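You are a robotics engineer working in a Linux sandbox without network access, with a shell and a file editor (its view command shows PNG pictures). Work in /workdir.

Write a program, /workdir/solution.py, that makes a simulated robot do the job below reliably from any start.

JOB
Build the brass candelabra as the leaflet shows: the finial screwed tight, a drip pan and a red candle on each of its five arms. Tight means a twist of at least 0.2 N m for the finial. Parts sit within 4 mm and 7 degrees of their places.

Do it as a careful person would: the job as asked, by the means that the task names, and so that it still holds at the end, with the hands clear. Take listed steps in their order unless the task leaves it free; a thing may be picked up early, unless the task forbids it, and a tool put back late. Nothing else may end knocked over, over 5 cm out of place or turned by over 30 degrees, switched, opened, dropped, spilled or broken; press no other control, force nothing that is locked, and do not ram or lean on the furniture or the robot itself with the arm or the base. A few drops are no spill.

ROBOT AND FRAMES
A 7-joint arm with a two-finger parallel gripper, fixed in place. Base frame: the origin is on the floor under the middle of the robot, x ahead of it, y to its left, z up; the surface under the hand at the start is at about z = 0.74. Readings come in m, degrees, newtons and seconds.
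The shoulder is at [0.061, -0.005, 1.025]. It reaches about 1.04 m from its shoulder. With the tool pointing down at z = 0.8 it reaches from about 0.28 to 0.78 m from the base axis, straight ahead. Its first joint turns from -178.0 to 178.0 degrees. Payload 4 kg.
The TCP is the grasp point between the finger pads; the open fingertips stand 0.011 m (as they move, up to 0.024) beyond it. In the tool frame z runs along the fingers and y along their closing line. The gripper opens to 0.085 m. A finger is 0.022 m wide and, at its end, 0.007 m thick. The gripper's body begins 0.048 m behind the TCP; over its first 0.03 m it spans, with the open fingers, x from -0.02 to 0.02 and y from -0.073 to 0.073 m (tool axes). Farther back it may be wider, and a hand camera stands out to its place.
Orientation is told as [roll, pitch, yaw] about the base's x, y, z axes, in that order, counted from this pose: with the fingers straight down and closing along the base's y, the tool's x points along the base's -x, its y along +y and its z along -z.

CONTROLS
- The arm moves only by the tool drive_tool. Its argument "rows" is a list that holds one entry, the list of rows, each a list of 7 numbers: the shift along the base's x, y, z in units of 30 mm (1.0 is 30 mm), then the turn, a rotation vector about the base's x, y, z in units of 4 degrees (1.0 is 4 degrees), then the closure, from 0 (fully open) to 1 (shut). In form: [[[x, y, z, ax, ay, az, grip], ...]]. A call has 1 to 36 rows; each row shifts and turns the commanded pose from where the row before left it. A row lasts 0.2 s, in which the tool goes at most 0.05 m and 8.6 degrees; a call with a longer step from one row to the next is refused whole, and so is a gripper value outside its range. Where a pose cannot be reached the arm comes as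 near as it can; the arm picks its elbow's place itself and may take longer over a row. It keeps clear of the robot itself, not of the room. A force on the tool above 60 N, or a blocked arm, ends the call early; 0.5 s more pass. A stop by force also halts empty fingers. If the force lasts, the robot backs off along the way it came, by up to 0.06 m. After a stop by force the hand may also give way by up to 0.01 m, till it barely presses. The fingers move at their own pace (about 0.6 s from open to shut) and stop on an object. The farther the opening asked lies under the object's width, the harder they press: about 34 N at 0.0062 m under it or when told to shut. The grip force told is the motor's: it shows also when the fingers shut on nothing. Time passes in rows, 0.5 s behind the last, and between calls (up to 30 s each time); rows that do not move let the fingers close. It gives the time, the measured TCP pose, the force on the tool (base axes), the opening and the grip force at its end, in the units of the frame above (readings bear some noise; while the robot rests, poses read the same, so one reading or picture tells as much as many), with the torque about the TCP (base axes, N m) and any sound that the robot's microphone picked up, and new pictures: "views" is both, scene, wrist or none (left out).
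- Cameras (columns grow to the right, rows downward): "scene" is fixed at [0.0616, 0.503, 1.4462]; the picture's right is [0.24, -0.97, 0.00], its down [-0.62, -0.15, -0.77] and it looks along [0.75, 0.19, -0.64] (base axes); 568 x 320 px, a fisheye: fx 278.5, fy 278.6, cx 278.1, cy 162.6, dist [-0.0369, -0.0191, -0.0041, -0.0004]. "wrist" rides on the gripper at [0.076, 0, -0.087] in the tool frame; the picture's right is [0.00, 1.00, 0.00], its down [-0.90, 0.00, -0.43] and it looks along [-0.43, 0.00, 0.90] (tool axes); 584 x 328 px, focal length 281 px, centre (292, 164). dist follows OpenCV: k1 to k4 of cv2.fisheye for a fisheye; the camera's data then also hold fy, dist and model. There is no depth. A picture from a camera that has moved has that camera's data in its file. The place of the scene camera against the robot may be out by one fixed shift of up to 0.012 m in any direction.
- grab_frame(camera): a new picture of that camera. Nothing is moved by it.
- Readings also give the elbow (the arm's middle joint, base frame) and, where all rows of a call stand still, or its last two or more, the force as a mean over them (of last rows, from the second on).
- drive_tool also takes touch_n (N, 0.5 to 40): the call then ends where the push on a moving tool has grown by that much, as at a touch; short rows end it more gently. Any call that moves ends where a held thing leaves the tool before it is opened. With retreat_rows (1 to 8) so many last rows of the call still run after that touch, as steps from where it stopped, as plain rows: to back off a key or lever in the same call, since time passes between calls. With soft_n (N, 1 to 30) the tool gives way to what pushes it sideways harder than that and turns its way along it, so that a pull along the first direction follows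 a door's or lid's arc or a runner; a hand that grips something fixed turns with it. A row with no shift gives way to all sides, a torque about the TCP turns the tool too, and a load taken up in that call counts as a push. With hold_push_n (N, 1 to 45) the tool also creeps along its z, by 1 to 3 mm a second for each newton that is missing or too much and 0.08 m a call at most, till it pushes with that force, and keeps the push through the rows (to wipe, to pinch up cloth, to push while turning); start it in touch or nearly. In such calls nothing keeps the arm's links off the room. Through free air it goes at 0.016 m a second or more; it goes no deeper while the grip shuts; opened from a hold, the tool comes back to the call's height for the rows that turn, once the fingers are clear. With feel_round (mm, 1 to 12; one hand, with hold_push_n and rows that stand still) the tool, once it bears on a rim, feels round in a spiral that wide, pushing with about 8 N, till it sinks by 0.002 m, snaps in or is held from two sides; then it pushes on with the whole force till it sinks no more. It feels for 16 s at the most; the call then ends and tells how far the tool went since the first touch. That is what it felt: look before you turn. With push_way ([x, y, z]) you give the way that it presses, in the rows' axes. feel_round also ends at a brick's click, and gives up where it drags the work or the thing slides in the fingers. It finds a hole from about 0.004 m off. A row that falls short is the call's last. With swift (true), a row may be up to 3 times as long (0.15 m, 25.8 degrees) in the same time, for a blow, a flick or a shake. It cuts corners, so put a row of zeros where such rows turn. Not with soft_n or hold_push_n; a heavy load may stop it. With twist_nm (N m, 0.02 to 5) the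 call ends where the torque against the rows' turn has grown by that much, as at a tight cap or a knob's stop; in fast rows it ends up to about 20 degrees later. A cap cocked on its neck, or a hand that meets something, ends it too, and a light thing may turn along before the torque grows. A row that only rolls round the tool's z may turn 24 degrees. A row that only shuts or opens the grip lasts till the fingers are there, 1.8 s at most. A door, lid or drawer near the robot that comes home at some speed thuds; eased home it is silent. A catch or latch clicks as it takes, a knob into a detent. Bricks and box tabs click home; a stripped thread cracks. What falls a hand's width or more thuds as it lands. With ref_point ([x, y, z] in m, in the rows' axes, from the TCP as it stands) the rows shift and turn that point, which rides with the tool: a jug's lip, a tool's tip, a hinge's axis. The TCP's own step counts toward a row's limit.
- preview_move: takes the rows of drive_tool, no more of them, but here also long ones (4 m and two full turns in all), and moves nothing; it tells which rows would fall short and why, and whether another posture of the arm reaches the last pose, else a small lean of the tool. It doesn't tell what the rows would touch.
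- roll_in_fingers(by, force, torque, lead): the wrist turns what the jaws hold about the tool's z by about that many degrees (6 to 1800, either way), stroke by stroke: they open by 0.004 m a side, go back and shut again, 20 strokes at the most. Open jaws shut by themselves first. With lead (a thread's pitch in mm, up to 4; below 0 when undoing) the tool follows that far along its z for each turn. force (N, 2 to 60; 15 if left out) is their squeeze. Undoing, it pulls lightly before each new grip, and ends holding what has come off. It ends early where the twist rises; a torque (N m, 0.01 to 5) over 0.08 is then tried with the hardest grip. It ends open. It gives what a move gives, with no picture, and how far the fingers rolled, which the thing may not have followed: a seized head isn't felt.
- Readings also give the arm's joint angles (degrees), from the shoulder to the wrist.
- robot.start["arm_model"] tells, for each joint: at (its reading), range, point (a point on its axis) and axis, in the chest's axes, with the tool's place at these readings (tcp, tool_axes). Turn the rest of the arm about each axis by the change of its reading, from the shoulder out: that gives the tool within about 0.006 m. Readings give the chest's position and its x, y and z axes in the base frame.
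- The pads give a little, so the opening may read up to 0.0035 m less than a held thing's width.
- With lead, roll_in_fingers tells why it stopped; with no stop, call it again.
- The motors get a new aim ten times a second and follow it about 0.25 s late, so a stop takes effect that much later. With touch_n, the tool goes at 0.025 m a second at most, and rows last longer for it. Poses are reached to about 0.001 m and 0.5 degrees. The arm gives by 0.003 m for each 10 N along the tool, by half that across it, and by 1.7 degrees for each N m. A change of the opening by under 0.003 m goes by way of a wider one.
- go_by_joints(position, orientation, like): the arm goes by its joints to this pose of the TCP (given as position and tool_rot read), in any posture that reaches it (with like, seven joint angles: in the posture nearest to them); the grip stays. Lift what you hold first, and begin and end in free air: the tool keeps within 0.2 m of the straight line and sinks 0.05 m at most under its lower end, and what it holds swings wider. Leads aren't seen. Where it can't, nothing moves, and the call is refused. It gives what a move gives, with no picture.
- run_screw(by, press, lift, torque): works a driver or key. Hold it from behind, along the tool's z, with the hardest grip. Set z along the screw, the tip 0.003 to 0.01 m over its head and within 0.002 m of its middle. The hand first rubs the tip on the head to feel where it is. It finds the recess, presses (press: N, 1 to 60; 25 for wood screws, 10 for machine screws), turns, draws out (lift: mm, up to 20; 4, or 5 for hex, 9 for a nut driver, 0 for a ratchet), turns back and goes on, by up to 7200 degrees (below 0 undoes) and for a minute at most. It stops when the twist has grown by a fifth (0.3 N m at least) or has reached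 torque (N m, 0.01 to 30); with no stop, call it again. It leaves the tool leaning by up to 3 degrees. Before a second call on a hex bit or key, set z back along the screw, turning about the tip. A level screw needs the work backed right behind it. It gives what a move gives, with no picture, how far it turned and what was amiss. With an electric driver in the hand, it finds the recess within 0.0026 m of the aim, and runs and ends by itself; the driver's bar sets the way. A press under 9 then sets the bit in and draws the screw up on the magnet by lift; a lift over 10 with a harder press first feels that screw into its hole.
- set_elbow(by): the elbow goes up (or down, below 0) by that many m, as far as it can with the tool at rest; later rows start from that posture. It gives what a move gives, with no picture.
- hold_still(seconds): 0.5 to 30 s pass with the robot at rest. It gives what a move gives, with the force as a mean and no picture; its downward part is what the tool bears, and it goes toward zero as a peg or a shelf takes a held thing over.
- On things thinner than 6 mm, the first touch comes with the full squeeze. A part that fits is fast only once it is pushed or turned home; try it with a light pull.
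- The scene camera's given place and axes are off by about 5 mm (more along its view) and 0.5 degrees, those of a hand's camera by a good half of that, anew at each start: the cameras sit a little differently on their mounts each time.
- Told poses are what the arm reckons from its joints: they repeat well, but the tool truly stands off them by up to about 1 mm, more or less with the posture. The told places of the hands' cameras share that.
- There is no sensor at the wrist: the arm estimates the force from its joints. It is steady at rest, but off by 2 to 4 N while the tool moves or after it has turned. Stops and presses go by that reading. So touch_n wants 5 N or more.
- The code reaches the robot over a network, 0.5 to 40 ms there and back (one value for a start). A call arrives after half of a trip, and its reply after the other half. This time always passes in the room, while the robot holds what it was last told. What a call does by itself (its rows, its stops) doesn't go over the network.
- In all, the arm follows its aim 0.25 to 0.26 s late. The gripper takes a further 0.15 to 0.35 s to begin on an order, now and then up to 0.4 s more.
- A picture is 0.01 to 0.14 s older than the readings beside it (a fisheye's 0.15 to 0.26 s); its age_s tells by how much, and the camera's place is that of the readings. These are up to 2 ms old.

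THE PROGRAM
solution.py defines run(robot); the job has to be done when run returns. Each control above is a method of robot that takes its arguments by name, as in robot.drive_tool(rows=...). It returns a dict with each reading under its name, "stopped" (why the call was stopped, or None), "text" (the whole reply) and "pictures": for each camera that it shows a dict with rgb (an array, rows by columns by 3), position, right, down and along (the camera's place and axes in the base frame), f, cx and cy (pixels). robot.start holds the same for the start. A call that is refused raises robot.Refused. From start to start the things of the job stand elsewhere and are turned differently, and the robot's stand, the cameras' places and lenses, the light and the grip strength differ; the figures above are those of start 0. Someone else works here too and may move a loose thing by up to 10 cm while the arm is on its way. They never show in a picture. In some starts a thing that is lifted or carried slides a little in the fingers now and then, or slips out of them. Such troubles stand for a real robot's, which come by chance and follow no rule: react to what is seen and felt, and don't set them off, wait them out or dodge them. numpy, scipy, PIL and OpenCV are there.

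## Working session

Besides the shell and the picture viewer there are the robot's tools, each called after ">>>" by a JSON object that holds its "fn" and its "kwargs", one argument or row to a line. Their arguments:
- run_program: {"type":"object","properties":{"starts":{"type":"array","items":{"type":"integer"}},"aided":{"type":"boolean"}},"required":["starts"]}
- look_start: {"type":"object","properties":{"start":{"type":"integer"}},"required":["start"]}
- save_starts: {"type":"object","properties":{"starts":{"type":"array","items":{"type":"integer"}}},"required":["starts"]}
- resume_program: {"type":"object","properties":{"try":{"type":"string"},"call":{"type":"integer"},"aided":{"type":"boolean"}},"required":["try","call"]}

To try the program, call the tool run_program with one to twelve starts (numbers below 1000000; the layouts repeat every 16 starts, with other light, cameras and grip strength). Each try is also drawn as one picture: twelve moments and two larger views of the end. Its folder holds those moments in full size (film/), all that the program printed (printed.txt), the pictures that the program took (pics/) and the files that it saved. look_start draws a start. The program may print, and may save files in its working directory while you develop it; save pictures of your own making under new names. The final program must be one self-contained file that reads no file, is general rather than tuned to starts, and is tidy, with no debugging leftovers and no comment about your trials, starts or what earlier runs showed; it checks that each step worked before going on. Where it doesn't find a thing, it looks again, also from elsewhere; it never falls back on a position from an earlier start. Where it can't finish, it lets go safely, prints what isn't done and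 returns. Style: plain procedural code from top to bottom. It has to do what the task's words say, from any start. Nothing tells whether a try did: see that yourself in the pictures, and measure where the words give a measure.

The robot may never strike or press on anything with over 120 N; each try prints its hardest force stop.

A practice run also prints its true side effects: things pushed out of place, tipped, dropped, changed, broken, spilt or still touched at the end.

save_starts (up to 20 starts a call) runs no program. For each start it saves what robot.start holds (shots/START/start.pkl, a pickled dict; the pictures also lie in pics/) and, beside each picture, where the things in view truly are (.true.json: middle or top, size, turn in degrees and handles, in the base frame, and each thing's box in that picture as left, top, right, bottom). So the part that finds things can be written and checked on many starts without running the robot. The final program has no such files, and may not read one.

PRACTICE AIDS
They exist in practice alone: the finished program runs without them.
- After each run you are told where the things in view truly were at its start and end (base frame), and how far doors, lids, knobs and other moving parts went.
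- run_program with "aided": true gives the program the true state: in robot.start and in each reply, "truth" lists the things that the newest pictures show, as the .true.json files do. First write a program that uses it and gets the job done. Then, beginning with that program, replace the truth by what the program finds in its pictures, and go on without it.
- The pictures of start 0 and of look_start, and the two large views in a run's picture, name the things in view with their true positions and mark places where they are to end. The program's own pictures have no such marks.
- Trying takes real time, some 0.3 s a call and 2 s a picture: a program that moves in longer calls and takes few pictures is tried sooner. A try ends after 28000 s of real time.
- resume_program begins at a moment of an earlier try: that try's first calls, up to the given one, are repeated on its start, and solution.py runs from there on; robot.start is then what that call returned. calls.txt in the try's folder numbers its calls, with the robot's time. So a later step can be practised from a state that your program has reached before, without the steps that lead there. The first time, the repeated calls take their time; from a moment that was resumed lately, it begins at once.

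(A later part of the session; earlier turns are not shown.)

```bash
cd /workdir && cat src/p5_survey.py; cat src/z_debug.py
```

```text
# ---------------------------------------------------------------- the candelabra as it grows

ROD_TOP = 0.194
SEATS = dict(thick=0.036, hub=0.091, cover=0.1245, slim=0.1355, finial=0.1805)  # heights over the table
SOCKET = np.array([0.0197, 0, 0.022])  # an arm's place in the hub's axes
CUP_RIM, CUP_SEATS = 0.0312, dict(pan=0.0061, candle=0.0112)  # heights in an arm's axes


def cup_point(arm, height):
    return arm["t"] + arm["R"] @ (SHAPES["arm"]["centre"] + UP * height)


def sockets(hub):
    """The axes and origins of arms in the hub's sockets."""
    return [(R, hub["t"] + R @ SOCKET) for R in [hub["R"] @ spin(72 * k) for k in range(5)]]


def arm_place(hub, heading):
    return min(sockets(hub), key=lambda socket: abs(wrapped(heading_of(socket[0][:, 0]) - heading)))


def bare_arms(kind):
    """The mounted arms that still lack a part of this kind."""
    return [arm for arm in parts("arm", "mounted")
            if all(gap(part["t"], cup_point(arm, 0)) > 0.03 for part in parts(kind, "mounted"))]


def open_places(kind):
    """The axes and origins with which a part of this kind can be mounted now."""
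    if kind in CUP_SEATS:
        return [(arm["R"], cup_point(arm, CUP_SEATS[kind])) for arm in bare_arms(kind)]
    if kind == "arm":
        places = [socket for hub in parts("hub", "mounted") for socket in sockets(hub)]
        return [(R, t) for R, t in places if all(gap(t, arm["t"]) > 0.01 for arm in parts("arm", "mounted"))]
    return [(np.eye(3), foot["t"] + UP * SEATS[kind]) for foot in parts("foot", "mounted") if kind in SEATS]


def entry_heading():
    """The way that the socket points which takes the next arm."""
    return bearing(the("foot")["t"]) - 18


def socket_ready():
    return any(abs(wrapped(heading_of(R[:, 0]) - entry_heading())) < 20 for R, _ in open_places("arm"))


def move_mounted(by, angle=0.0):
    """Takes note that the candelabra has shifted and its hub has turned."""
    centre = the("foot")["t"]
    for part in parts(state="mounted"):
        part["R"], part["t"] = spin(angle) @ part["R"], centre + by + spin(angle) @ (part["t"] - centre)


def find_rod(views):
    """Takes over the foot's place from the views; searches for it if it has been moved."""
    foot = the("foot")
    views = [view for view in views if match(foot, view, 1.5)["sight"] > 0.6] or views
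    seen = refitted(foot, views, FLAT, 5)
    if seen["share"] < 0.4:
        found = candidates("foot", np.eye(3), W["table"], foot["t"], 0.15, views, 3)
        seen = max([seen] + [refitted(dict(foot, t=c["t"]), views) for c in found], key=lambda p: p["share"])
    if seen["share"] < 0.4:
        raise Trouble("the foot is not to be seen")
    W["stale"] |= gap(seen["t"], foot["t"]) > 0.01
    move_mounted(seen["t"] - foot["t"])


def seat_arms():
    for arm in parts("arm", "mounted"):
        R, t = arm_place(the("hub"), heading_of(arm["R"][:, 0]))
        arm.update(R=R @ spin(0, 1.5), t=t)


def find_hub(view):
    hub = the("hub")
    hub.update(refitted(hub, [view], (1, 1, 0.1, 1, 1, 5), 3, pivot=hub["t"] + UP * 0.011))
    seat_arms()


def find_cup(arm, view):
    arm.update(refitted(arm, [view], (0.3, 0.3, 0.05, 0, 0.5, 3), 4))
    if arm["share"] < 0.3:
        W["stale"] = True
        raise Trouble("a cup is not to be seen")


def find_candelabra(views):
    """Takes over where the foot stands and which way the arms point."""
    find_rod(views)
    centre, arms = the("foot")["t"], parts("arm", "mounted")
    if arms:
        line = np.vstack([np.vstack([ARM_TUBE[5:], middle_of("arm")]) @ arm["R"].T + arm["t"] - centre for arm in arms])
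        angles = np.arange(-180, 180, 0.5)
        points = np.array([line @ spin(a).T + centre for a in angles])
        score = sum(sample(view["brass"] * view["clear"], project(view, points)).sum(1) for view in views)
        move_mounted(0, angles[np.argmax(np.convolve(score, np.ones(5), "same") * np.where(abs(angles) > 36, 0.8, 1))])
    for arm in arms:
        near = [view for view in views if match(arm, view, 1.5)["sight"] > 0.6]
        arm.update(refitted(arm, near, (1, 1, 0.5, 1, 2, 3), 3) if near else {})


def study_candelabra():
    """Measures the candelabra from three sides, and returns the views."""
    foot, views = the("foot"), []
    distance = 0.33 if parts("candle", "mounted") else 0.29
    for turn, lean in ((-30, 35), (0, 45), (30, 35)):
        travel(*viewpoint(foot["t"] + UP * 0.125, bearing(foot["t"]) + turn, lean, distance), WIDEST, False)
        views.append(look())
    find_candelabra(views)
    return views


# ---------------------------------------------------------------- surveying

# the point looked at, and the hand's heading, lean and distance
SURVEY = [((0.48, 0.42), 40, 40, 0.45), ((0.40, 0.33), 40, 25, 0.43), ((0.27, 0.43), -5, 25, 0.36),
          ((0.27, 0.45), 60, 0, 0.38), ((0.22, 0.47), 65, 25, 0.43), ((0.10, 0.70), 80, 38, 0.44),
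          ((0.27, 0.43), 125, 25, 0.36)]
WIDER_SURVEY = [((0.55, 0.28), 20, 30, 0.40), ((0.45, 0.55), 45, 40, 0.40), ((0.25, 0.68), 70, 40, 0.40),
                ((0.08, 0.55), 90, 25, 0.42)]


def look_from(places):
    views = []
    for spot, heading, lean, distance in places:
        p, R = viewpoint(np.r_[spot, W["table"]], heading, lean, distance)
        p[2] = max([p[2]] + [body(part)[:, 2].max() + 0.05 for part in parts(state="mounted")])
        travel(p, R, WIDEST, False)
        views.append(look())
    return views


def look_round(spot, count):
    """Close views of a spot from directions that lie well apart."""
    maps, cloud, options, chosen, views = margins(parts())[-1:], hand_skin(WIDEST), [], [], []
    for turn, lean in itertools.product(range(-90, 91, 30), range(0, 61, 12)):
        for distance in (0.24, 0.28, 0.33, 0.4):
            p, R = viewpoint(spot, bearing(spot) + turn, lean, distance)
            if ease(p, R) > 3 and room_for(cloud @ R.T + p - UP * 0.025, maps):
                options.append((p, R, 150 * distance + abs(turn) / 15))
                break
    for _ in range(count if options else 0):
        chosen.append(max(options, key=lambda o: min(
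            [45] + [angle_between(o[1] @ W["sight"], c[1] @ W["sight"]) for c in chosen]) - o[2]))
    for p, R, _ in sorted(chosen, key=lambda option: wrapped(facing(option[1]) - bearing(spot))):
        travel(p, R, WIDEST, False)
        views.append(look())
    return views


def missing():
    return [kind for kind in COUNT if len(parts(kind)) < COUNT[kind]]


def classify(part):
    """Tells of a part that was found in any pose whether it is in its place, stands ready or has fallen."""
    kind, axis, height = part["kind"], part["R"][:, 2], part["t"][2] - W["table"]
    for R, t in open_places(kind):
        if np.linalg.norm(part["t"] - t) < 0.004 and angle_between(axis, R[:, 2]) < 7:
            return dict(part, state="mounted")
    if kind == "arm":
        return dict(part, state="loose") if angle_between(axis, UP) < 8 and abs(height - ARM_REST) < 0.006 else part
    for rest in (0, CANDLE_REST) if kind == "candle" else (0,):
        if angle_between(axis, UP) < 6 and abs(height - rest) < 0.004:
            return refitted(new_part(kind, np.r_[part["t"][:2], W["table"] + rest]), part["views"])
    return part


def inspect(kinds, spot):
    """Looks closely at a spot, adds the part of one of these kinds that it finds there, and tells whether it did."""
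    views = [without(parts(), view) for view in look_round(spot, 4)]
    found = [find_tumbled(kind, middle, views) for kind in kinds
             for middle, _ in heaps(kind, carve(kind, spot, 0.11 if kind == "arm" else 0.06, 0.003, views), 1)]
    best = max(found, key=lambda part: part["merit"], default=None)
    if best is None or best["merit"] < 0.5:
        return False
    part = classify(best)
    if part["kind"] == "hub":
        turn_to_sockets(part, views)
    W["parts"].append(dict(part, views=[]))
    return True


def look_for(part, moved=0.0):
    """Finds out how a part has come to rest that was let go or pushed."""
    stale = W["stale"]
    forget(part)
    W["stale"] = not inspect([part["kind"]], part["t"] + part["R"] @ middle_of(part["kind"]) + moved) or stale


def find_fallen(views):
    """Inspects the places at which the views show brass or wax that belongs to no known part."""
    for waxen in (True, False):
        tried = []
        while len(tried) < 4:
            kinds = [kind for kind in missing() if (kind == "candle") == waxen]
            if not kinds:
                break
            cloud = carve(kinds[0], BENCH, 0.5, 0.005, [without(parts(), view) for view in views])
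            spots = [spot for spot, _ in heaps(kinds[0], cloud, 8) if all(gap(spot, t) > 0.03 for t in tried)]
            if not spots:
                break
            tried.append(spots[0])
            inspect(kinds, spots[0])


def find_loose(views, known):
    """Finds the parts that stand as they should. One that was dropped and is in a new place is left to be inspected."""
    W["parts"] = parts(state="mounted")
    found = [p for kind in missing() if kind != "arm" for p in find_standing(kind, BENCH, 0.45, views)]
    if "arm" in missing():
        found += find_racked_arms(BENCH, 0.55, views)
    unmoved = [dict(q, merit=p["merit"]) for p in found for q in known
               if p["kind"] == q["kind"] in W["dropped"] and gap(p["t"], q["t"]) < 0.005]
    adopt([p for p in found if p["kind"] not in W["dropped"]] + unmoved, 0.45)


def survey():
    """Looks over the table and finds all parts; looks again if one is missing or has moved meanwhile."""
    known = parts(state="loose")
    for _ in range(3):
        views = look_from(SURVEY)
        if not W["calibrated"]:
            calibrate(views)
        if parts("foot", "mounted"):
            find_candelabra(views)
        find_loose(views, known)
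        if missing():
            views += look_from(WIDER_SURVEY)
            find_loose(views, known)
        if not any(is_gone(part, view) for part in parts(state="loose") for view in views):
            break
    for hub in parts("hub", "loose"):
        turn_to_sockets(hub, hub["views"])
    if not W["calibrated"]:
        fit(parts(), FLAT, (1.5, 1.5), camera=True)
        note_holders()
    for part in parts():
        part["views"] = []
    map_clutter(views)
    W["calibrated"] |= len(missing()) < 3
    find_fallen(views)
    W["stale"] = False


def watch(view):
    """Notes whether a part that lay about has left its place."""
    W["stale"] |= any(is_gone(part, view) for part in parts(state="loose") + parts(state="fallen"))

# ---- development wrappers
import pickle, time, functools, traceback, os
np.set_printoptions(precision=1, suppress=True, linewidth=200)
LOG = open('log.txt', 'w'); D = dict(n=0, depth=0, t0=time.time(), stack=[], picks={}, drop=None)
TN = dict(foot='foot', thick='thick', hub='socket hub', cover='cover', slim='slim', finial='finial', pan='pan', candle='dinner candle', arm='candelabra arm')
CENTRE = dict(foot=(0,0,.097), thick=(0,0,.0275), hub=(0,0,.011), cover=(0,0,.0055), slim=(0,0,.0225), finial=(0,0,.021), pan=(0,0,.0053), candle=(0,0,.055), arm=(.0575,0,-.006))
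def log(*a):
    print(f"{W['reply']['time_s']:6.1f}" if 'reply' in W else '', ' ' * D['depth'], *a, file=LOG, flush=True)
def vs_truth(p):
    c = p['t'] + p['R'] @ CENTRE[p['kind']]
    T = [t for t in D.get('truth') or [] if TN[p['kind']] in t['name']]
    if not T: return 'no truth'
    t = min(T, key=lambda t: np.linalg.norm(c - t['centre']))
    return f"err {(c - t['centre']) * 1000} tilt {angle_between(p['R'][:, 2], UP):.1f}/{t['tilt']} yaw {heading_of(p['R'][:, 0]):.1f}/{t['yaw']}"
def brief(x):
    if isinstance(x, dict): return x.get('kind', 'view')
    if isinstance(x, np.ndarray): return str(x * 1000) if x.ndim == 1 else f'h{facing(x):.0f}/l{angle_between(x[:, 2], -UP):.0f}' if x.shape == (3, 3) else 'cloud'
    if isinstance(x, (list, tuple)): return '[' + ','.join(brief(y) for y in x[:6]) + ']'
    return f'{x:.4g}' if isinstance(x, float) else str(x)
def traced(name, after=None, enter=True):
    f = globals()[name]
    def g(*a, **k):
        if enter: log('>', name, *[brief(x) for x in a])
        D['depth'] += 1; D['stack'].append(name)
        try: r = f(*a, **k)
        except Trouble as e:
            if not getattr(e, 'told', 0): log('!!', name, e, 'w', W['opening'], 'shut', D.get('shut'))
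            e.told = 1; raise
        finally: D['depth'] -= 1; D['stack'].pop()
        if after: log('<', name, after(r, *a))
        return r
    globals()[name] = g
_note = note
def note(r):
    if r is not W.get('reply'):
        D['calls'] = D.get('calls', 0) + 1
        extra = [l for l in r['text'].split('\n') if any(w in l for w in ('heard', 'stopped', 'went since', 'rolled', 'short'))]
        W['reply'] = r
        if extra: log('   #', D['calls'] - 1, ' | '.join(extra)[:200], 'F', r['force'], 'w', r['grip_width'])
    return _note(r)
_look = look
def look():
    v = _look(); D['n'] += 1; D['truth'] = W['reply'].get('truth'); name = f"{D['n']:03d}_{'_'.join(D['stack'][-2:])}"
    slim = lambda p: {k: x for k, x in p.items() if k != 'views'}
    keep = {k: x for k, x in W.items() if k not in ('robot', 'parts', 'skins', 'reply', 'clutter', 'bare', 'p', 'R', 'opening')}
    import zlib
    pickle.dump(dict(pic=W['reply']['pictures']['wrist'], p=W['p'], R=W['R'], w=W['opening'], truth=D['truth'], parts=[slim(p) for p in parts()], W=keep, call=D['calls'] - 1,
                     maps=zlib.compress(pickle.dumps((W['clutter'], W['bare'])))), open(name + '.pkl', 'wb'))
    log('look', name, 'call', D['calls'] - 1, 'q', np.array(W['reply']['joint angles']).round().astype(int)); return v
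err = lambda p: f"miss {(W['p'] - p) * 1000} F {W['reply']['force']}"
for n in ('pick', 'pick_arm', 'put_down', 'stack', 'screw_on', 'plug_in', 'onto_cup', 'clear_sweep', 'regain', 'unwind', 'flip_wrist', 'level_arm', 'pick_oddly', 'turn_hub',
          'plug_in_by_cup', 'fetch_fallen_arm', 'look_round', 'leave'): traced(n)
traced('survey', lambda r: f"fix {W['fix'][:3] * 1000} {np.degrees(W['fix'][3:]) * 10} table {W['table']:.4f} missing {missing()} fallen {brief(parts(state='fallen'))}")
traced('study_candelabra', lambda r: ' '.join(f"{a.get('share', 0):.2f} {vs_truth(a)};" for a in parts('arm', 'mounted')))
traced('check_work', lambda r: r)
traced('plan_arms', lambda r: f"{W['final_heading']:.0f} {brief(r)}", False)
traced('travel', None); traced('show', None, False)
traced('inspect', lambda r, *a: f"{r} " + (f"{W['parts'][-1]['kind']} {W['parts'][-1]['state']} {W['parts'][-1]['t'] * 1000} {vs_truth(W['parts'][-1])}" if r else ''))
traced('find_tumbled', lambda r, *a: f"{r['kind']} merit {r['merit']:.2f} {vs_truth(r)}", False)
traced('plan_odd_grip', lambda r, *a: r and ' '.join(f'{k} {brief(x)}' for k, x in r.items()), False)
traced('plan_push', lambda r, *a: brief(r), False)
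traced('plan_socket', lambda r, *a: brief(r), False)
traced('free_place', lambda r, *a: brief(r), False)
traced('confirm', lambda r, p, *a: f"{p['share']:.2f} {vs_truth(p)}", False)
_set_opening = set_opening
def set_opening(width):
    _set_opening(width)
    if width == 0 and 'close_on' in D['stack']: D['shut'] = W['opening']
traced('close_on', lambda r, p, q, *a: f"w {W['opening']} {err(q)}", False)
traced('study_hold', lambda r, p, v: f"{p['share']:.2f} {vs_truth(p)} hold {p['hold'][1] * 1000} w {W['opening']}" + (f" sag {sag_of(p):.0f}" if p['kind'] == 'arm' else ''), False)
traced('find_rod', lambda r, v: f"{the('foot')['t'] * 1000} {agreement(the('foot'), v[0]):.2f} {vs_truth(the('foot'))}", False)
traced('find_hub', lambda r, v: f"{the('hub')['share']:.2f} off rod {(the('hub')['t'] - the('foot')['t']) * 1000} {vs_truth(the('hub'))}", False)
traced('find_cup', lambda r, a, v: f"{a['share']:.2f} cup {cup_point(a, CUP_RIM) * 1000} {vs_truth(a)}", False)
traced('see_peg', lambda r, a, h: f"depth {r[2] * 1000:.1f} share {a['share']:.2f} {vs_truth(a)}", False)
traced('sits', lambda r, p, vs, give: f"{r} {p['kind']} {[round(float(agreement(p, v)), 2) for v in vs]} {vs_truth(p)}", False)
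traced('verify', None, False)
_lift_elbow = lift_elbow
def lift_elbow(h):
    q = W['reply']['joint angles']; r = W['reply']; _lift_elbow(h)
    if W['reply'] is not r: log('elbow', np.round(q), '->', np.round(W['reply']['joint angles']), W['reply']['text'][:80].replace('\n', ' '))
traced('roll', lambda r, *a: f"{r[0][:60]} turns {r[1]:.2f} z {W['p'][2] * 1000:.1f}", False)
traced('enter', lambda r, p, *a: f"{r} {err(p)}", False)
traced('settle', lambda r, p, *a: err(p), False)
traced('feel_to', lambda r, p, *a: err(p), False)
traced('by_joints', lambda r, p, R, like: f"{r} like {like} now {np.round(W['reply']['joint angles'])}", False)
_winds_up = winds_up
def winds_up(way):
    r = _winds_up(way); D['w'] = D.get('w', 0) + 1
    if r and D['w'] % 2: log('WINDS UP')
    return r
_watch = watch
def watch(view):
    gone = [(p['kind'], p['t']) for p in parts() if p['state'] in ('loose', 'fallen') and is_gone(p, view)]
    if gone: log('GONE', gone)
    _watch(view)
# staged drops, to practise the recovery: (kind, which pick of that kind, rows after the grip)
STAGED = {(0.4475, 0.2473): [('arm', 2, 8), ('arm', 5, 11)], (0.4475, 0.308): [('arm', 2, 9), ('arm', 5, 16)], (0.4364, 0.1445): [('arm', 1, 10), ('arm', 4, 9)], (0.4643, 0.2818): [('arm', 1, 11), ('arm', 5, 14)], (0.4167, 0.1941): [('arm', 1, 12), ('arm', 3, 14)], (0.1189, 0.4247): [('arm', 1, 13), ('arm', 4, 12)], (0.4379, 0.1404): [('arm', 2, 14), ('arm', 3, 12)], (0.4884, 0.2387): [('arm', 2, 15), ('arm', 5, 10)], (0.2787, 0.366): [('arm', 1, 16), ('arm', 5, 15)], (0.2466, 0.3848): [('arm', 1, 12), ('arm', 3, 8)], (0.1846, 0.4208): [('arm', 1, 10), ('arm', 4, 13)], (0.5233, 0.1639): [('arm', 2, 14), ('arm', 3, 10)]}
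_close_on = close_on
def close_on(part, *a):
    _close_on(part, *a); D['drop'] = None
    if part['kind'] == 'arm' and 'pick_arm' not in D['stack']: return
    D['picks'][part['kind']] = n = D['picks'].get(part['kind'], 0) + 1
    D['drop'] = next((rows for kind, k, rows in D['plan'] if kind == part['kind'] and k == n), None)
_drive = drive
def drive(poses, **options):
    if D['drop'] is not None and parts(state='held'):
        if len(poses) < D['drop']:
            D['drop'] -= len(poses)
        else:
            k, D['drop'] = D['drop'], None
            _drive(poses[:max(k, 1)], **options); log('STAGED DROP', W['p'] * 1000)
            W['robot'].drive_tool(rows=[[[0] * 6 + [max(0, 1 - (W['opening'] + 0.012) / WIDEST)]] * 3 + [[0] * 6 + [1]] * 4]); D['calls'] += 1
            note(W['robot'].hold_still(seconds=0.5))
    return _drive(poses, **options)
_run = run
RESUME, UNTIL, PLAN = None, None, []
def resumed(robot):
    import glob, zlib
    d = pickle.load(open(glob.glob(f'/workdir/runs/{RESUME}*.pkl')[0], 'rb'))
    W.update(stuck=False, final_heading=d['W'].get('final heading', 0)); W.update(d['W'], robot=robot, parts=[dict(p, views=[]) for p in d['parts']], skins={})
    W['clutter'], W['bare'] = pickle.loads(zlib.decompress(d['maps']))
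    W['stale'] |= bool(missing()); note(robot.start); W['aim'] = W['p'], W['R']
    all(mount_all(kind) for kind in ORDER)
_mount_all = mount_all
def mount_all(kind):
    return _mount_all(kind) and kind != UNTIL
if RESUME: _run = resumed
def run(robot):
    D['plan'] = PLAN or STAGED.get(tuple(robot.start['position'][:2]), [])
    log('cwd', os.getcwd(), D['plan'])
    try: _run(robot)
    except Exception:
        log(traceback.format_exc()); print(traceback.format_exc()[-200:])
    log('end; real', round(time.time() - D['t0']), 'cpu', round(time.process_time()), 'MB', __import__('resource').getrusage(0).ru_maxrss // 1024)
    print('mounted', len(parts(state='mounted')), 'tight', W['tight'], 'time', W['reply']['time_s'])
```

```bash
cd /workdir && cat src/p3_find.py; cat lg.sh; cat mk.sh; cat rs.sh
```

```text
# ---------------------------------------------------------------- finding the parts

FLAT = (10, 10, 0, 0, 0, 0)  # how a part that stands on something may move in a fit
RACKED = (5, 5, 1, 0, 0, 5)
FREE = (5, 5, 5, 10, 10, 10)
BENCH = np.array([0.32, 0.48])
COUNT = dict(foot=1, hub=1, thick=1, cover=1, slim=1, finial=1, pan=5, candle=5, arm=5)
MAP_ORIGIN, MAP_STEP, MAP_CELLS = np.array([-0.25, -0.05]), 0.002, 560
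CANDLE_REST, ARM_REST, ARM_DROOP = 0.008, 0.0605, 3.8


def refitted(part, views, give=FLAT, slide=3, **options):
    """A copy of the part fitted to these views, with the mean share of its outline that they bear out."""
    copy = dict(part, views=views)
    fit([copy], give, (2, 1.5, 1.5), slide, **options)
    return dict(copy, share=np.mean([agreement(copy, view) for view in views]), views=[])


def calibrate(views):
    """Fits the camera's mount so that the plainest parts stand in one place in all views."""
    anchors = []
    for kind, most in (("foot", 1), ("pan", 4)):
        found = [c for view in views[:2] for c in candidates(kind, np.eye(3), W["table"], BENCH, 0.4, [view], most)]
        for c in sorted(found, key=lambda c: -c["score"]):
            if c["score"] > 0.55 and all(gap(c["t"], a["t"]) > 0.04 for a in anchors):
                c["views"] = [view for view in views if match(c, view, 1.5)["sight"] > 0.6 and
                              refitted(c, [view], slide=8)["share"] > 0.62]
                anchors.append(c)
    fit(anchors, FLAT, (2,), 8, camera=True)
    fit(anchors, FLAT, (2, 2, 1.5), 3, camera=True)


def judged(part, views, give=FLAT, sight=0.6):
    """The part fitted to the views that show it, with a merit that tells how plainly they do."""
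    views = [view for view in views if match(part, view, 1.5)["sight"] > sight]
    views = [view for view in views if scan(part["kind"], part["R"], part["t"][None], [view])[0] > 0.25]
    if not views:
        return dict(part, merit=0)
    part = refitted(part, views, give, 2)
    part["views"] = [view for view in views if agreement(part, view) > 0.6 * part["share"]]
    part["merit"] = (part["share"] + scan(part["kind"], part["R"], part["t"][None], part["views"])[0]) / 2
    return part


def overlaps(part, things):
    """Whether the part would take up the place of one of these things."""
    points = body(part)
    for other in things:
        for a, b in ((points, other), (body(other), part)):
            q, shape = (a - b["t"]) @ b["R"] - SHAPES[b["kind"]]["centre"], SHAPES[b["kind"]]["profile"]
            top = 0.03 if b["kind"] == "foot" else shape[:, 1].max()
            if ((gap(q, (0, 0)) < 0.8 * shape[:, 0].max()) & (q[:, 2] > -0.002) & (q[:, 2] < top)).any():
                return True
    return False


def adopt(found, least):
    """Adds the best of the found parts to the known ones, as far as parts of their kind are missing."""
    for part in sorted(found, key=lambda p: -p["merit"]):
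        if part["merit"] > least and len(parts(part["kind"])) < COUNT[part["kind"]] and not overlaps(part, parts()):
            W["parts"].append(part)


def find_standing(kind, centre, radius, views):
    """Parts of this kind that stand upright near centre."""
    height = W["table"] + CANDLE_REST * (kind == "candle")
    found = candidates(kind, np.eye(3), height, centre, radius, views, COUNT[kind] + 3)
    return [judged(part, views) for part in found]


def find_racked_arms(centre, radius, views):
    """Arms that hang in the rack near centre: first their cups, then the way they point."""
    cup, height = SHAPES["arm"]["centre"], W["table"] + ARM_REST
    found = []
    for spot in candidates("cup", np.eye(3), height + (spin(0, ARM_DROOP) @ cup)[2], centre, radius, views, 8):
        R = max([spin(heading, ARM_DROOP) for heading in range(0, 360, 4)], key=lambda R: sum(
            sample(view["brass"], project(view, spot["t"] + (ARM_TUBE - cup) @ R.T)).sum() for view in views))
        found.append(judged(new_part("arm", spot["t"] - R @ cup, R), views, RACKED))
    if found:
        best = max(found, key=lambda p: p["merit"])
        found += [judged(p, views, RACKED) for p in candidates("arm", best["R"], height, best["t"], 0.22, views, 8)]
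    return found


def without(things, view):
    """The view with these parts masked out."""
    known = np.zeros_like(view["clear"])
    for part in things:
        points = body(part)
        depths = (points - view["c"]) @ view["A"][:, 2]
        pixels = np.round(project(view, points[depths > 0.04])).astype(int).tolist()
        for pixel, depth in zip(pixels, depths[depths > 0.04]):
            cv2.circle(known, pixel, math.ceil(0.0035 * view["f"] / depth), 1, -1)
    return dict(view, clear=view["clear"] * (1 - known))


def halved(kind, view):
    """The view at half its size, with nothing in it but the stuff of this kind of part; for coarse searches."""
    shadow = cv2.pyrDown(stuff(kind, view))
    return dict(view, brass=shadow, wax=shadow, rgb=np.dstack([100 * shadow] * 3), clear=view["clear"][::2, ::2].copy(),
                f=view["f"] / 2, middle=view["middle"] / 2)


def carve(kind, centre, radius, step, views):
    """The points of the space over the table near centre at which all views show the stuff of this kind of part."""
    grid, cloud = np.mgrid[-radius:radius:step, -radius:radius:step, 0:1].reshape(3, -1).T, []
    for height in np.arange(step / 2, 0.2, step):
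        points = grid + np.r_[centre[:2], W["table"] + height]
        hits, misses = np.zeros((2, len(points)))
        for view in views:
            pixels = project(view, points)
            clear = sample(view["clear"], pixels)
            hit = sample(stuff(kind, view), pixels) * clear
            hits, misses = hits + hit, misses + clear - hit
        solid_there = (hits > 1.6) & (hits > 3 * misses) & (misses < 0.5 + 0.15 * len(views))
        cloud.append(points[solid_there & (W["clutter"][cell_of(points)] < 0.1)])
    return np.vstack(cloud)


def heaps(kind, cloud, most):
    """The middles of the thickest heaps of the cloud that are as large as the part's turned body, with their counts."""
    size, found = 1.1 * np.linalg.norm(SHAPES[kind]["profile"].max(0) * [1, 0.5]), []
    while len(cloud) > 5 and len(found) < most:
        spot = cloud[cKDTree(cloud).query_ball_point(cloud, 0.018, return_length=True).argmax()]
        for _ in range(6):
            near = np.linalg.norm(cloud - spot, axis=1) < size
            spot = cloud[near].mean(0)
        found.append((spot, near.sum()))
        cloud = cloud[np.linalg.norm(cloud - spot, axis=1) > size + 0.01]
    return found


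def find_tumbled(kind, spot, views):
    """The part of this kind that lies near spot in whatever way, with its merit."""
    middle, coarse = middle_of(kind), [halved(kind, view) for view in views]
    turns = [spin(heading, tilt) for tilt in range(0, 181, 12)
             for heading in np.arange(0, 360, 360 / max(1, round(30 * math.sin(math.radians(tilt)))))]
    if kind == "arm":
        turns = np.array([R @ spin(a) for R in turns for a in range(0, 360, 8)])
        core = np.vstack([ARM_TUBE, ARM_PEG.mean(0), middle + UP * 0.012])
        line = spot + np.einsum("nij,kj->nki", turns, core - middle)
        turns = turns[np.argsort(-sum(sample(v["brass"] * v["clear"], project(v, line)).sum(1) for v in coarse))[:100]]
    shifts, guesses = np.mgrid[-3:4, -3:4, -3:4].reshape(3, -1).T * 0.004, []
    for R in turns:
        score = scan(kind, R, spot + shifts - R @ middle, coarse)
        guesses.append((score.max(), R, spot + shifts[score.argmax()]))
    found = []
    for _, R, centre in sorted(guesses, key=lambda guess: -guess[0])[:5]:
        part = dict(new_part(kind, centre - R @ middle, R), state="fallen", views=coarse)
        fit([part], FREE, (6, 5, 4, 3, 2), pivot=centre)
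        for R in [part["R"]] + [part["R"] @ spin(0, 180)] * (kind != "arm"):
            line = part["t"] + part["R"] @ middle + np.outer(np.arange(-0.03, 0.03, 0.001), R[:, 2]) - R @ middle
            guess = dict(new_part(kind, line[scan(kind, R, line, views).argmax()], R), state="fallen")
            found.append(judged(guess, views, FREE, 0.3))
    return max(found, key=lambda part: part["merit"] + 0.03 * part["R"][2, 2] -
               0.1 * (body(part)[:, 2].min() < W["table"] - 0.003))


def turn_to_sockets(hub, views):
    """Turns the hub about its axis until its sockets lie on the dark spots of the views."""
    holes = np.array([spin(72 * k) @ (r, y, 0.022) for k in range(5) for r in (0.016, 0.022) for y in (-0.003, 0.003)])
    hub["R"] = min([hub["R"] @ spin(a) for a in range(-36, 36, 2)], key=lambda R: sum(
        np.log(sample(view["rgb"], project(view, holes @ R.T + hub["t"])) + 10).sum() for view in views))


def is_gone(part, view):
    """Whether the view shows bare table where the part should be."""
    _, pixels, normal, bounds = sketch(part, view)
    inside = (pixels - 2 * normal)[bounds]
    clear = sample(view["clear"], inside, cv2.INTER_NEAREST) > 0
    return clear.mean() > 0.6 and sample(view["table"], inside[clear]).mean() > 0.45


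def cell_of(points):
    return tuple(np.clip(np.round((points[..., :2] - MAP_ORIGIN) / MAP_STEP).astype(int), 0, MAP_CELLS - 1).T)


def disc(radius):
    return cv2.getStructuringElement(cv2.MORPH_ELLIPSE, (2 * round(radius / MAP_STEP) + 1,) * 2)


def map_cells():
    grid = MAP_ORIGIN + MAP_STEP * np.dstack(np.mgrid[:MAP_CELLS, :MAP_CELLS])
    return np.dstack([grid, np.full(grid.shape[:2], W["table"])])


def note_holders():
    """Places the arms' rack and the candles' block by the parts in them: axes, origin, corners and height of boxes."""
    arms, candles = parts("arm", "loose"), parts("candle", "loose")
    if len(arms) == 5:
        R, t = spin(heading_of(sum(arm["R"][:, 0] for arm in arms))), np.mean([arm["t"] for arm in arms], axis=0)
        W["holders"]["plate"] = R, t, (-0.031, -0.121), (0.128, 0.121), 0.011
        W["holders"]["bar"] = R, t, (-0.013, -0.121), (0.011, 0.121), ARM_REST
    if len(candles) == 5:
        spots = np.array([candle["t"] for candle in candles])
        R = spin(heading_of(np.linalg.svd(spots - spots.mean(0))[2][0]))
        W["holders"]["block"] = R, spots.mean(0), (-0.122, -0.025), (0.122, 0.025), 0.039


def map_clutter(views):
    """Heights over the table of all that is not a part: holders, the leaflet, other things."""
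    cells = map_cells()
    bare, paper, wood = np.zeros((3, MAP_CELLS, MAP_CELLS), np.float32)
    for view in views:
        pixels = project(view, cells)
        bare += sample(view["table"] * view["clear"], pixels)
        paper += sample(view["paper"] * view["clear"], pixels)
    W["bare"] |= bare > 0.9
    for part in parts(state="loose"):
        if part["t"][2] < W["table"] + 0.004:
            W["bare"] |= gap(cells, part["t"]) < SHAPES[part["kind"]]["profile"][:, 0].max() + 0.006
    for R, t, low, high, height in W["holders"].values():
        local = ((cells - t) @ R)[..., :2]
        wood[((local > low) & (local < high)).all(-1)] = height
    taken = cv2.morphologyEx(np.uint8(~W["bare"]), cv2.MORPH_OPEN, disc(0.008))
    paper = cv2.morphologyEx(np.uint8(paper > 0.9), cv2.MORPH_CLOSE, disc(0.02)) * taken
    paper = cv2.morphologyEx(paper, cv2.MORPH_OPEN, disc(0.03))
    leaflet = paper * np.minimum(2.4 * cv2.distanceTransform(taken, cv2.DIST_L2, 3) * MAP_STEP, 0.26)
    unknown = 0.045 * taken * (cv2.dilate(wood, disc(0.03)) == 0)
    W["clutter"] = np.float32(np.max([wood, leaflet, unknown], axis=0))
# usage: lg.sh run from to
grep -v '> travel\|< show' /workdir/runs/$1/log.txt | awk -v a=${2:-0} -v b=${3:-99999} '$1>=a && $1<=b' | sed 's/  */ /g; s/stopped in row \([0-9]*\): the force on the tool changed.*F/TOUCH \1 F/; s/ call / c/; s/look \([0-9]*\)_[a-z_]*/pic\1/' | cut -c1-${4:-170}
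cd /workdir; if [ "$1" = final ]; then cat src/p[0-9]*.py > solution.py; else cat src/p[0-9]*.py src/z_debug.py > solution.py; fi; python -m py_compile solution.py && wc -l solution.py
# usage: rs.sh RUN/pic UNTIL [plan]   builds a debug solution that resumes there, prints the call
cd /workdir; sh mk.sh; python - "$1" "$2" "${3:-[]}" <<'PY'
import sys,pickle,glob
s=open('solution.py').read().replace("RESUME, UNTIL, PLAN = None, None, []",f"RESUME, UNTIL, PLAN = {sys.argv[1]!r} or None, {sys.argv[2]!r}, {sys.argv[3]}")
open('solution.py','w').write(s)
if sys.argv[1]: print('call',pickle.load(open(glob.glob(f'runs/{sys.argv[1]}*.pkl')[0],'rb'))['call'])
PY
```

```bash
cd /workdir && sh lg.sh 020_start8 400 9999 170 | grep -v "> travel" | head -150
```

```text
 408.3 < by_joints True like [ 113.4 46.8 0. 61.3 60.8 82.5 -106.6] now [ 114. 47. 1. 62. 60. 82. -107.]
 411.2 pic042 c199 q [ 115 59 3 70 62 71 -124]
 414.8 pic043 c202 q [ 84 39 -19 89 60 42 -87]
 418.8 elbow [ 66. 58. -50. 48. 45. 75. -19.] -> [ 76. 52. -16. 49. 15. 69. -7.] time_s: 418.8 position: [0.1614, 0.6914, 0.9324] tool_rot: [0.2, 11.9, -98.5] fo
 420.3 pic044 c206 q [ 75 52 -17 49 15 68 -7]
 427.6 elbow [ 18. 60. -64. 109. 28. -2. 38.] -> [ 47. 40. -13. 110. 78. -40. -32.] time_s: 427.6 position: [0.1975, 0.6008, 0.925] tool_rot: [0.4, 60.0, -67.8] for
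 427.6 > regain [198.3 599.9 925.4] h112/l60
 440.0 < by_joints True like [ 55.9 24.6 0. 103.2 -82.3 46.3 115.2] now [ 53. 25. -3. 103. -81. 45. 114.]
 442.9 pic045 c213 q [ 53 44 -4 112 -109 46 155]
 442.9 < find_tumbled arm merit 0.52 err [ -4.5 -6.5 -22.1] tilt 104.9/99 yaw -144.3/17.0
 442.9 < inspect True arm fallen [226.4 712.4 709.1] err [ -4.5 -6.5 -22.1] tilt 104.9/99 yaw -144.3/17.0
 442.9 < survey fix [-1.2 3.1 1.4] [-3.3 -1.3 -0.6] table 0.7402 missing [] fallen [arm]
 442.9 < plan_odd_grip p [211.2 668.2 809.8] R h172/l25 pivot [ 87.6 0. -33.7] width 0.0095 purpose put down worth -5.333 flipped False way [-396.8 -140.7 907.1]
 442.9 > pick_oddly arm view
 475.1 pic046 c216 q [106 52 35 63 -4 59 86]
 477.9 < feel_to miss [-0.3 0.5 -0.9] F [0.5, 0.8, -0.3]
 480.4 < close_on w 0.0084 miss [0.6 0.4 0.4] F [1.2, 0.2, 1.2]
 481.7 # 221 stopped in row 2: the held thing left the tool; the commanded pose is now the measured one F [2.6, 0.7, 2.5] w 0.0
 481.7 !! feel_to the arm slipped out of the fingers w 0.0 shut 0.0084
 481.7 > survey
 491.2 pic047 c225 q [ 57 0 7 118 17 24 -24]
 494.2 pic048 c228 q [ 54 2 8 108 3 45 -8]
 498.3 pic049 c231 q [ 91 23 12 94 23 63 -96]
 502.6 pic050 c234 q [ 60 41 -10 56 6 83 -8]
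 506.3 pic051 c237 q [ 61 6 -14 103 8 47 -14]
 509.7 pic052 c240 q [ 79 18 -17 96 26 31 -31]
 514.6 elbow [ 2. 39. -71. 96. 17. 56. 53.] -> [ 25. 23. -28. 97. -17. 57. 83.] time_s: 514.6 position: [0.2865, 0.406, 0.9888] tool_rot: [-0.3, 25.2, -55.4] fo
 516.0 pic053 c244 q [ 24 23 -28 97 -17 56 84]
 516.0 < find_rod [326. 535. 740.2] 0.71 err [-0. 1. 0.2] tilt 0.0/0 yaw -72.0/-43.0
 530.7 pic054 c247 q [ 40 11 5 106 12 34 -23]
 536.0 pic055 c250 q [ 66 17 5 108 28 19 -40]
 539.2 pic056 c253 q [ 70 20 -10 103 26 19 -30]
 542.4 pic057 c256 q [ 63 16 -31 95 12 47 -7]
 542.4 > inspect [arm] [245.8 726.3 759.5]
 542.4 > look_round [245.8 726.3 759.5] 4
 565.0 elbow [ 70. 61. -51. 104. 120. 83. -133.] -> [ 92. 48. -13. 105. 108. 56. -145.] time_s: 565.0 position: [0.1602, 0.6387, 0.8814] tool_rot: [-0.3, 60.1, -134.5] 
 566.5 pic058 c260 q [ 92 48 -13 105 108 56 -146]
 570.1 pic059 c263 q [ 74 49 -26 79 68 46 -88]
 574.3 elbow [ 66. 67. -48. 32. 46. 78. -13.] -> [ 71. 63. -17. 32. 17. 74. -5.] time_s: 574.3 position: [0.2464, 0.7259, 0.8933] tool_rot: [0.0, 12.0, -104.5] f
 575.7 pic060 c267 q [ 71 63 -18 32 17 74 -5]
 581.2 elbow [ 33. 72. -61. 52. 11. 61. 75.] -> [ 46. 60. -14. 53. -39. 67. 99.] time_s: 581.2 position: [0.3015, 0.672, 0.9122] tool_rot: [0.1, 47.7, -44.3] for
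 582.8 pic061 c271 q [ 46 64 -15 54 -39 63 102]
 582.8 < find_tumbled arm merit 0.29 err [ 3.5 -16.4 24.8] tilt 56.7/4 yaw 167.7/43.0
 582.8 < inspect False 
 582.8 > inspect [arm] [157.9 694.8 801.9]
 582.8 > look_round [157.9 694.8 801.9] 4
 582.8 WINDS UP
 594.5 # 272 out of reach, approached as far as the arm can: row 6 (row 6: joint 4 at its end (1 is at the shoulder); short by 0.002 m and 3.0 degrees) F [4.5, 0.5, 4.4] 
 595.4 # 273 out of reach, approached as far as the arm can: row 1 (row 1: joint 4 at its end (1 is at the shoulder); short by 0.003 m and 6.0 degrees) F [5.1, 2.9, 2.3] 
 596.5 > regain [ 97.2 616.4 896. ] h52/l60
 597.5 # 275 out of reach, approached as far as the arm can: row 1 (row 1: joint 4 at its end (1 is at the shoulder); short by 0.013 m and 0.0 degrees) F [4.5, 1.0, 2.5] 
 598.6 < by_joints False like [ 107.6 24.7 0. 102.9 82.3 46.1 -115.1] now [ 52. 81. -14. 1. -36. 107. 95.]
 598.6 > unwind False
 601.7 < by_joints True like [ 52.5 46.4 -14.2 50.5 -35.5 59.5 94.8] now [ 52. 47. -14. 50. -35. 59. 95.]
 604.8 < by_joints True like [ 52.5 12. -14.2 100. -35.5 12. 94.8] now [ 52. 13. -15. 99. -37. 12. 96.]
 607.9 < by_joints True like [ 62. 12. -7.1 100. -17.8 12. 47.4] now [ 62. 12. -6. 100. -22. 12. 52.]
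 611.0 < by_joints True like [ 71.5 12. 0. 100. 0. 12. 0. ] now [ 73. 12. 2. 100. -3. 12. 3.]
 611.0 < by_joints False like [ 90.3 18.3 1.1 101.5 39.6 29.1 -55.9] now [ 73. 12. 2. 100. -3. 12. 3.]
 611.0 < by_joints False like [ 107.6 24.7 0. 102.9 82.3 46.1 -115.1] now [ 73. 12. 2. 100. -3. 12. 3.]
 618.1 pic062 c283 q [ 77 56 -48 110 117 80 -138]
 622.4 elbow [ 64. 52. -59. 87. 86. 67. -95.] -> [ 86. 39. -14. 88. 57. 40. -84.] time_s: 622.4 position: [0.1244, 0.6518, 0.9235] tool_rot: [-0.1, 36.0, -128.2] 
 623.8 pic063 c287 q [ 86 39 -14 88 57 40 -84]
 627.8 elbow [ 67. 58. -47. 47. 42. 75. -18.] -> [ 76. 52. -16. 48. 14. 69. -6.] time_s: 627.8 position: [0.1583, 0.6944, 0.9348] tool_rot: [0.2, 12.1, -97.7] fo
 629.2 pic064 c291 q [ 76 52 -16 47 14 70 -7]
 636.7 elbow [ 19. 60. -64. 109. 29. -2. 36.] -> [ 46. 41. -15. 110. 79. -38. -32.] time_s: 636.7 position: [0.1958, 0.6032, 0.9251] tool_rot: [-0.3, 60.0, -68.3] f
 636.7 > regain [195.4 603. 925.4] h112/l60
 648.6 < by_joints True like [ 56.3 24.8 0. 102.8 -82.2 46.2 115. ] now [ 54. 25. -2. 103. -81. 45. 115.]
 651.3 pic065 c298 q [ 53 44 -4 111 -107 46 152]
 651.3 < find_tumbled arm merit 0.83 err [-1. 1. -0.3] tilt 92.8/92 yaw 11.6/12.0
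 651.3 < inspect True arm fallen [154. 693.1 802.7] err [-1. 1. -0.3] tilt 92.8/92 yaw 11.6/12.0
 651.3 < survey fix [-1.2 3.1 1.4] [-3.3 -1.3 -0.6] table 0.7402 missing [] fallen [arm]
 651.3 < plan_odd_grip p [237.8 672.9 791.2] R h45/l17 pivot [ 87.6 0. -33.7] width 0.0095 purpose put down worth -6.312 flipped False way [ 0. 0. 1000.]
 651.3 > pick_oddly arm view
 670.0 > regain [237.8 672.9 891.2] h45/l17
 684.3 < by_joints True like [ 79.4 47.4 0. 34. 9.5 84.7 -34.5] now [ 80. 47. 1. 35. 9. 84. -34.]
 687.2 pic066 c304 q [ 80 50 1 59 10 57 -39]
 690.2 < feel_to miss [ 0.5 0.1 -0.8] F [0.1, -0.4, 1.7]
 691.7 < close_on w 0.0096 miss [0.8 1.3 1. ] F [2.8, 2.4, 1.9]
 696.2 < feel_to miss [ 0.4 -0.1 0.2] F [2.4, -1.5, -3.3]
 696.2 > put_down arm
 696.2 < free_place [[ 10. 630. 740.2],h-15/l180,False]
 705.8 elbow [ 54. 58. -55. 72. 22. 49. 71.] -> [ 71. 47. -16. 73. -23. 49. 102.] time_s: 705.8 position: [0.0333, 0.6554, 0.8972] tool_rot: [13.1, 29.2, -8.3] fo
 707.8 !! travel the way down was blocked w 0.0084 shut 0.0096
 707.8 > put_down arm
 707.8 < free_place [[ 10. 630. 740.2],h-15/l180,False]
 711.8 > regain [ 34.6 656.3 898. ] h165/l32
 715.3 < by_joints True like [ 78.9 38.6 0. 56.9 -30.6 73.3 95.2] now [ 78. 39. -3. 57. -28. 73. 94.]
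 718.8 !! travel the way down was blocked w 0.0084 shut 0.0096
 718.8 > put_down arm
 718.8 < free_place [[ 10. 630. 740.2],h-15/l180,False]
 723.0 > regain [ 34.6 656.3 898. ] h165/l32
 725.2 < by_joints True like [ 78.9 38.6 0. 56.9 -30.6 73.3 95.2] now [ 78. 39. -3. 57. -28. 73. 94.]
 728.8 !! travel the way down was blocked w 0.0084 shut 0.0096
 728.8 > put_down arm
 728.8 < free_place [[ 10. 630. 740.2],h-15/l180,False]
 732.4 > regain [ 34.6 656.3 898. ] h165/l32
 734.6 < by_joints True like [ 78.9 38.6 0. 56.9 -30.6 73.3 95.2] now [ 77. 39. -5. 57. -27. 73. 94.]
 738.3 !! travel the way down was blocked w 0.0084 shut 0.0096
 738.3 > put_down arm
 738.3 < free_place [[ 10. 630. 740.2],h-15/l180,False]
 742.3 > regain [ 34.6 656.3 898. ] h165/l32
 744.7 < by_joints True like [ 78.9 38.6 0. 56.9 -30.6 73.3 95.2] now [ 77. 39. -4. 57. -28. 72. 94.]
 748.3 !! travel the way down was blocked w 0.0084 shut 0.0096
 748.3 > leave
 748.3 > put_down arm
 748.3 < free_place [[ 10. 630. 740.2],h-15/l180,False]
 751.8 > regain [ 34.6 656.3 898. ] h165/l32
 754.1 < by_joints True like [ 78.9 38.6 0. 56.9 -30.6 73.3 95.2] now [ 78. 39. -3. 57. -28. 73. 94.]
 757.8 !! travel the way down was blocked w 0.0084 shut 0.0096
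 758.9 # 348 TOUCH 1 F [-0.6, -3.3, 0.7] w 0.0084
 760.2 # 349 TOUCH 2 F [2.5, 2.6, 3.1] w 0.0084
 761.6 # 350 TOUCH 2 F [-2.5, -0.8, 2.0] w 0.0084
 761.6 < feel_to miss [ 0.4 1.2 46.9] F [-2.5, -0.8, 2.0]
 766.3 end; real 1365 cpu 183 MB 266
```

```bash
cd /workdir && ls runs/020_start8 | head -20 | tr '\n' ' '; awk '$1>=696 && $1<=720' runs/020_start8/log.txt | cut -c1-260; sed -n '312,322p' runs/020_start8/calls.txt | cut -c1-300; cat runs/020_start8/printed.txt | tail -20
```

```text
001_survey.pkl 002_survey.pkl 003_survey.pkl 004_survey.pkl 005_survey.pkl 006_survey.pkl 007_survey.pkl 008_survey.pkl 009_survey.pkl 010_survey.pkl 011_survey.pkl 012_survey.pkl 013_survey.pkl 014_survey.pkl 015_pick_confirm.pkl 016_stack_show.pkl 017_stack_verify.pkl 018_pick_confirm.pkl 019_stack_show.pkl 020_stack_verify.pkl  696.2   < feel_to miss [ 0.4 -0.1  0.2] F [2.4, -1.5, -3.3]
 696.2  > put_down arm
 696.2   < free_place [[ 10.  630.  740.2],h-15/l180,False]
 696.2    > travel [ 34.6 656.3 820. ] h165/l32 None False
 705.8     elbow [ 54.  58. -55.  72.  22.  49.  71.] -> [ 71.  47. -16.  73. -23.  49. 102.] time_s: 705.8 position: [0.0333, 0.6554, 0.8972] tool_rot: [13.1, 29.2, -8.3] fo
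 707.8     !! travel the way down was blocked w 0.0084 shut 0.0096
 707.8  > put_down arm
 707.8   < free_place [[ 10.  630.  740.2],h-15/l180,False]
 707.8    > travel [ 34.6 656.3 820. ] h165/l32 None False
 711.8     > regain [ 34.6 656.3 898. ] h165/l32
 715.3      < by_joints True like [ 78.9  38.6   0.   56.9 -30.6  73.3  95.2] now [ 78.  39.  -3.  57. -28.  73.  94.]
 718.8     !! travel the way down was blocked w 0.0084 shut 0.0096
 718.8  > put_down arm
 718.8   < free_place [[ 10.  630.  740.2],h-15/l180,False]
 718.8    > travel [ 34.6 656.3 820. ] h165/l32 None False
312 707.8 s hold_still
313 710.7 s drive_tool
314 711.8 s hold_still
315 714.1 s drive_tool
316 715.3 s go_by_joints
317 716.8 s drive_tool
318 717.7 s drive_tool
319 718.8 s hold_still
320 721.9 s drive_tool
321 723.0 s hold_still
322 724.5 s drive_tool
Setback: the arm slipped out of the fingers.
Setback: the arm slipped out of the fingers.
Setback: the way down was blocked.
Setback: the way down was blocked.
Setback: the way down was blocked.
Setback: the way down was blocked.
Setback: the way down was blocked.
Not done: arms (1 of 5 on), hub cover (0 of 1 on), slim baluster (0 of 1 on), finial (0 of 1 on), drip pans (0 of 5 on), candles (0 of 5 on), tightening the finial
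mounted 4 tight False time 766.3
```

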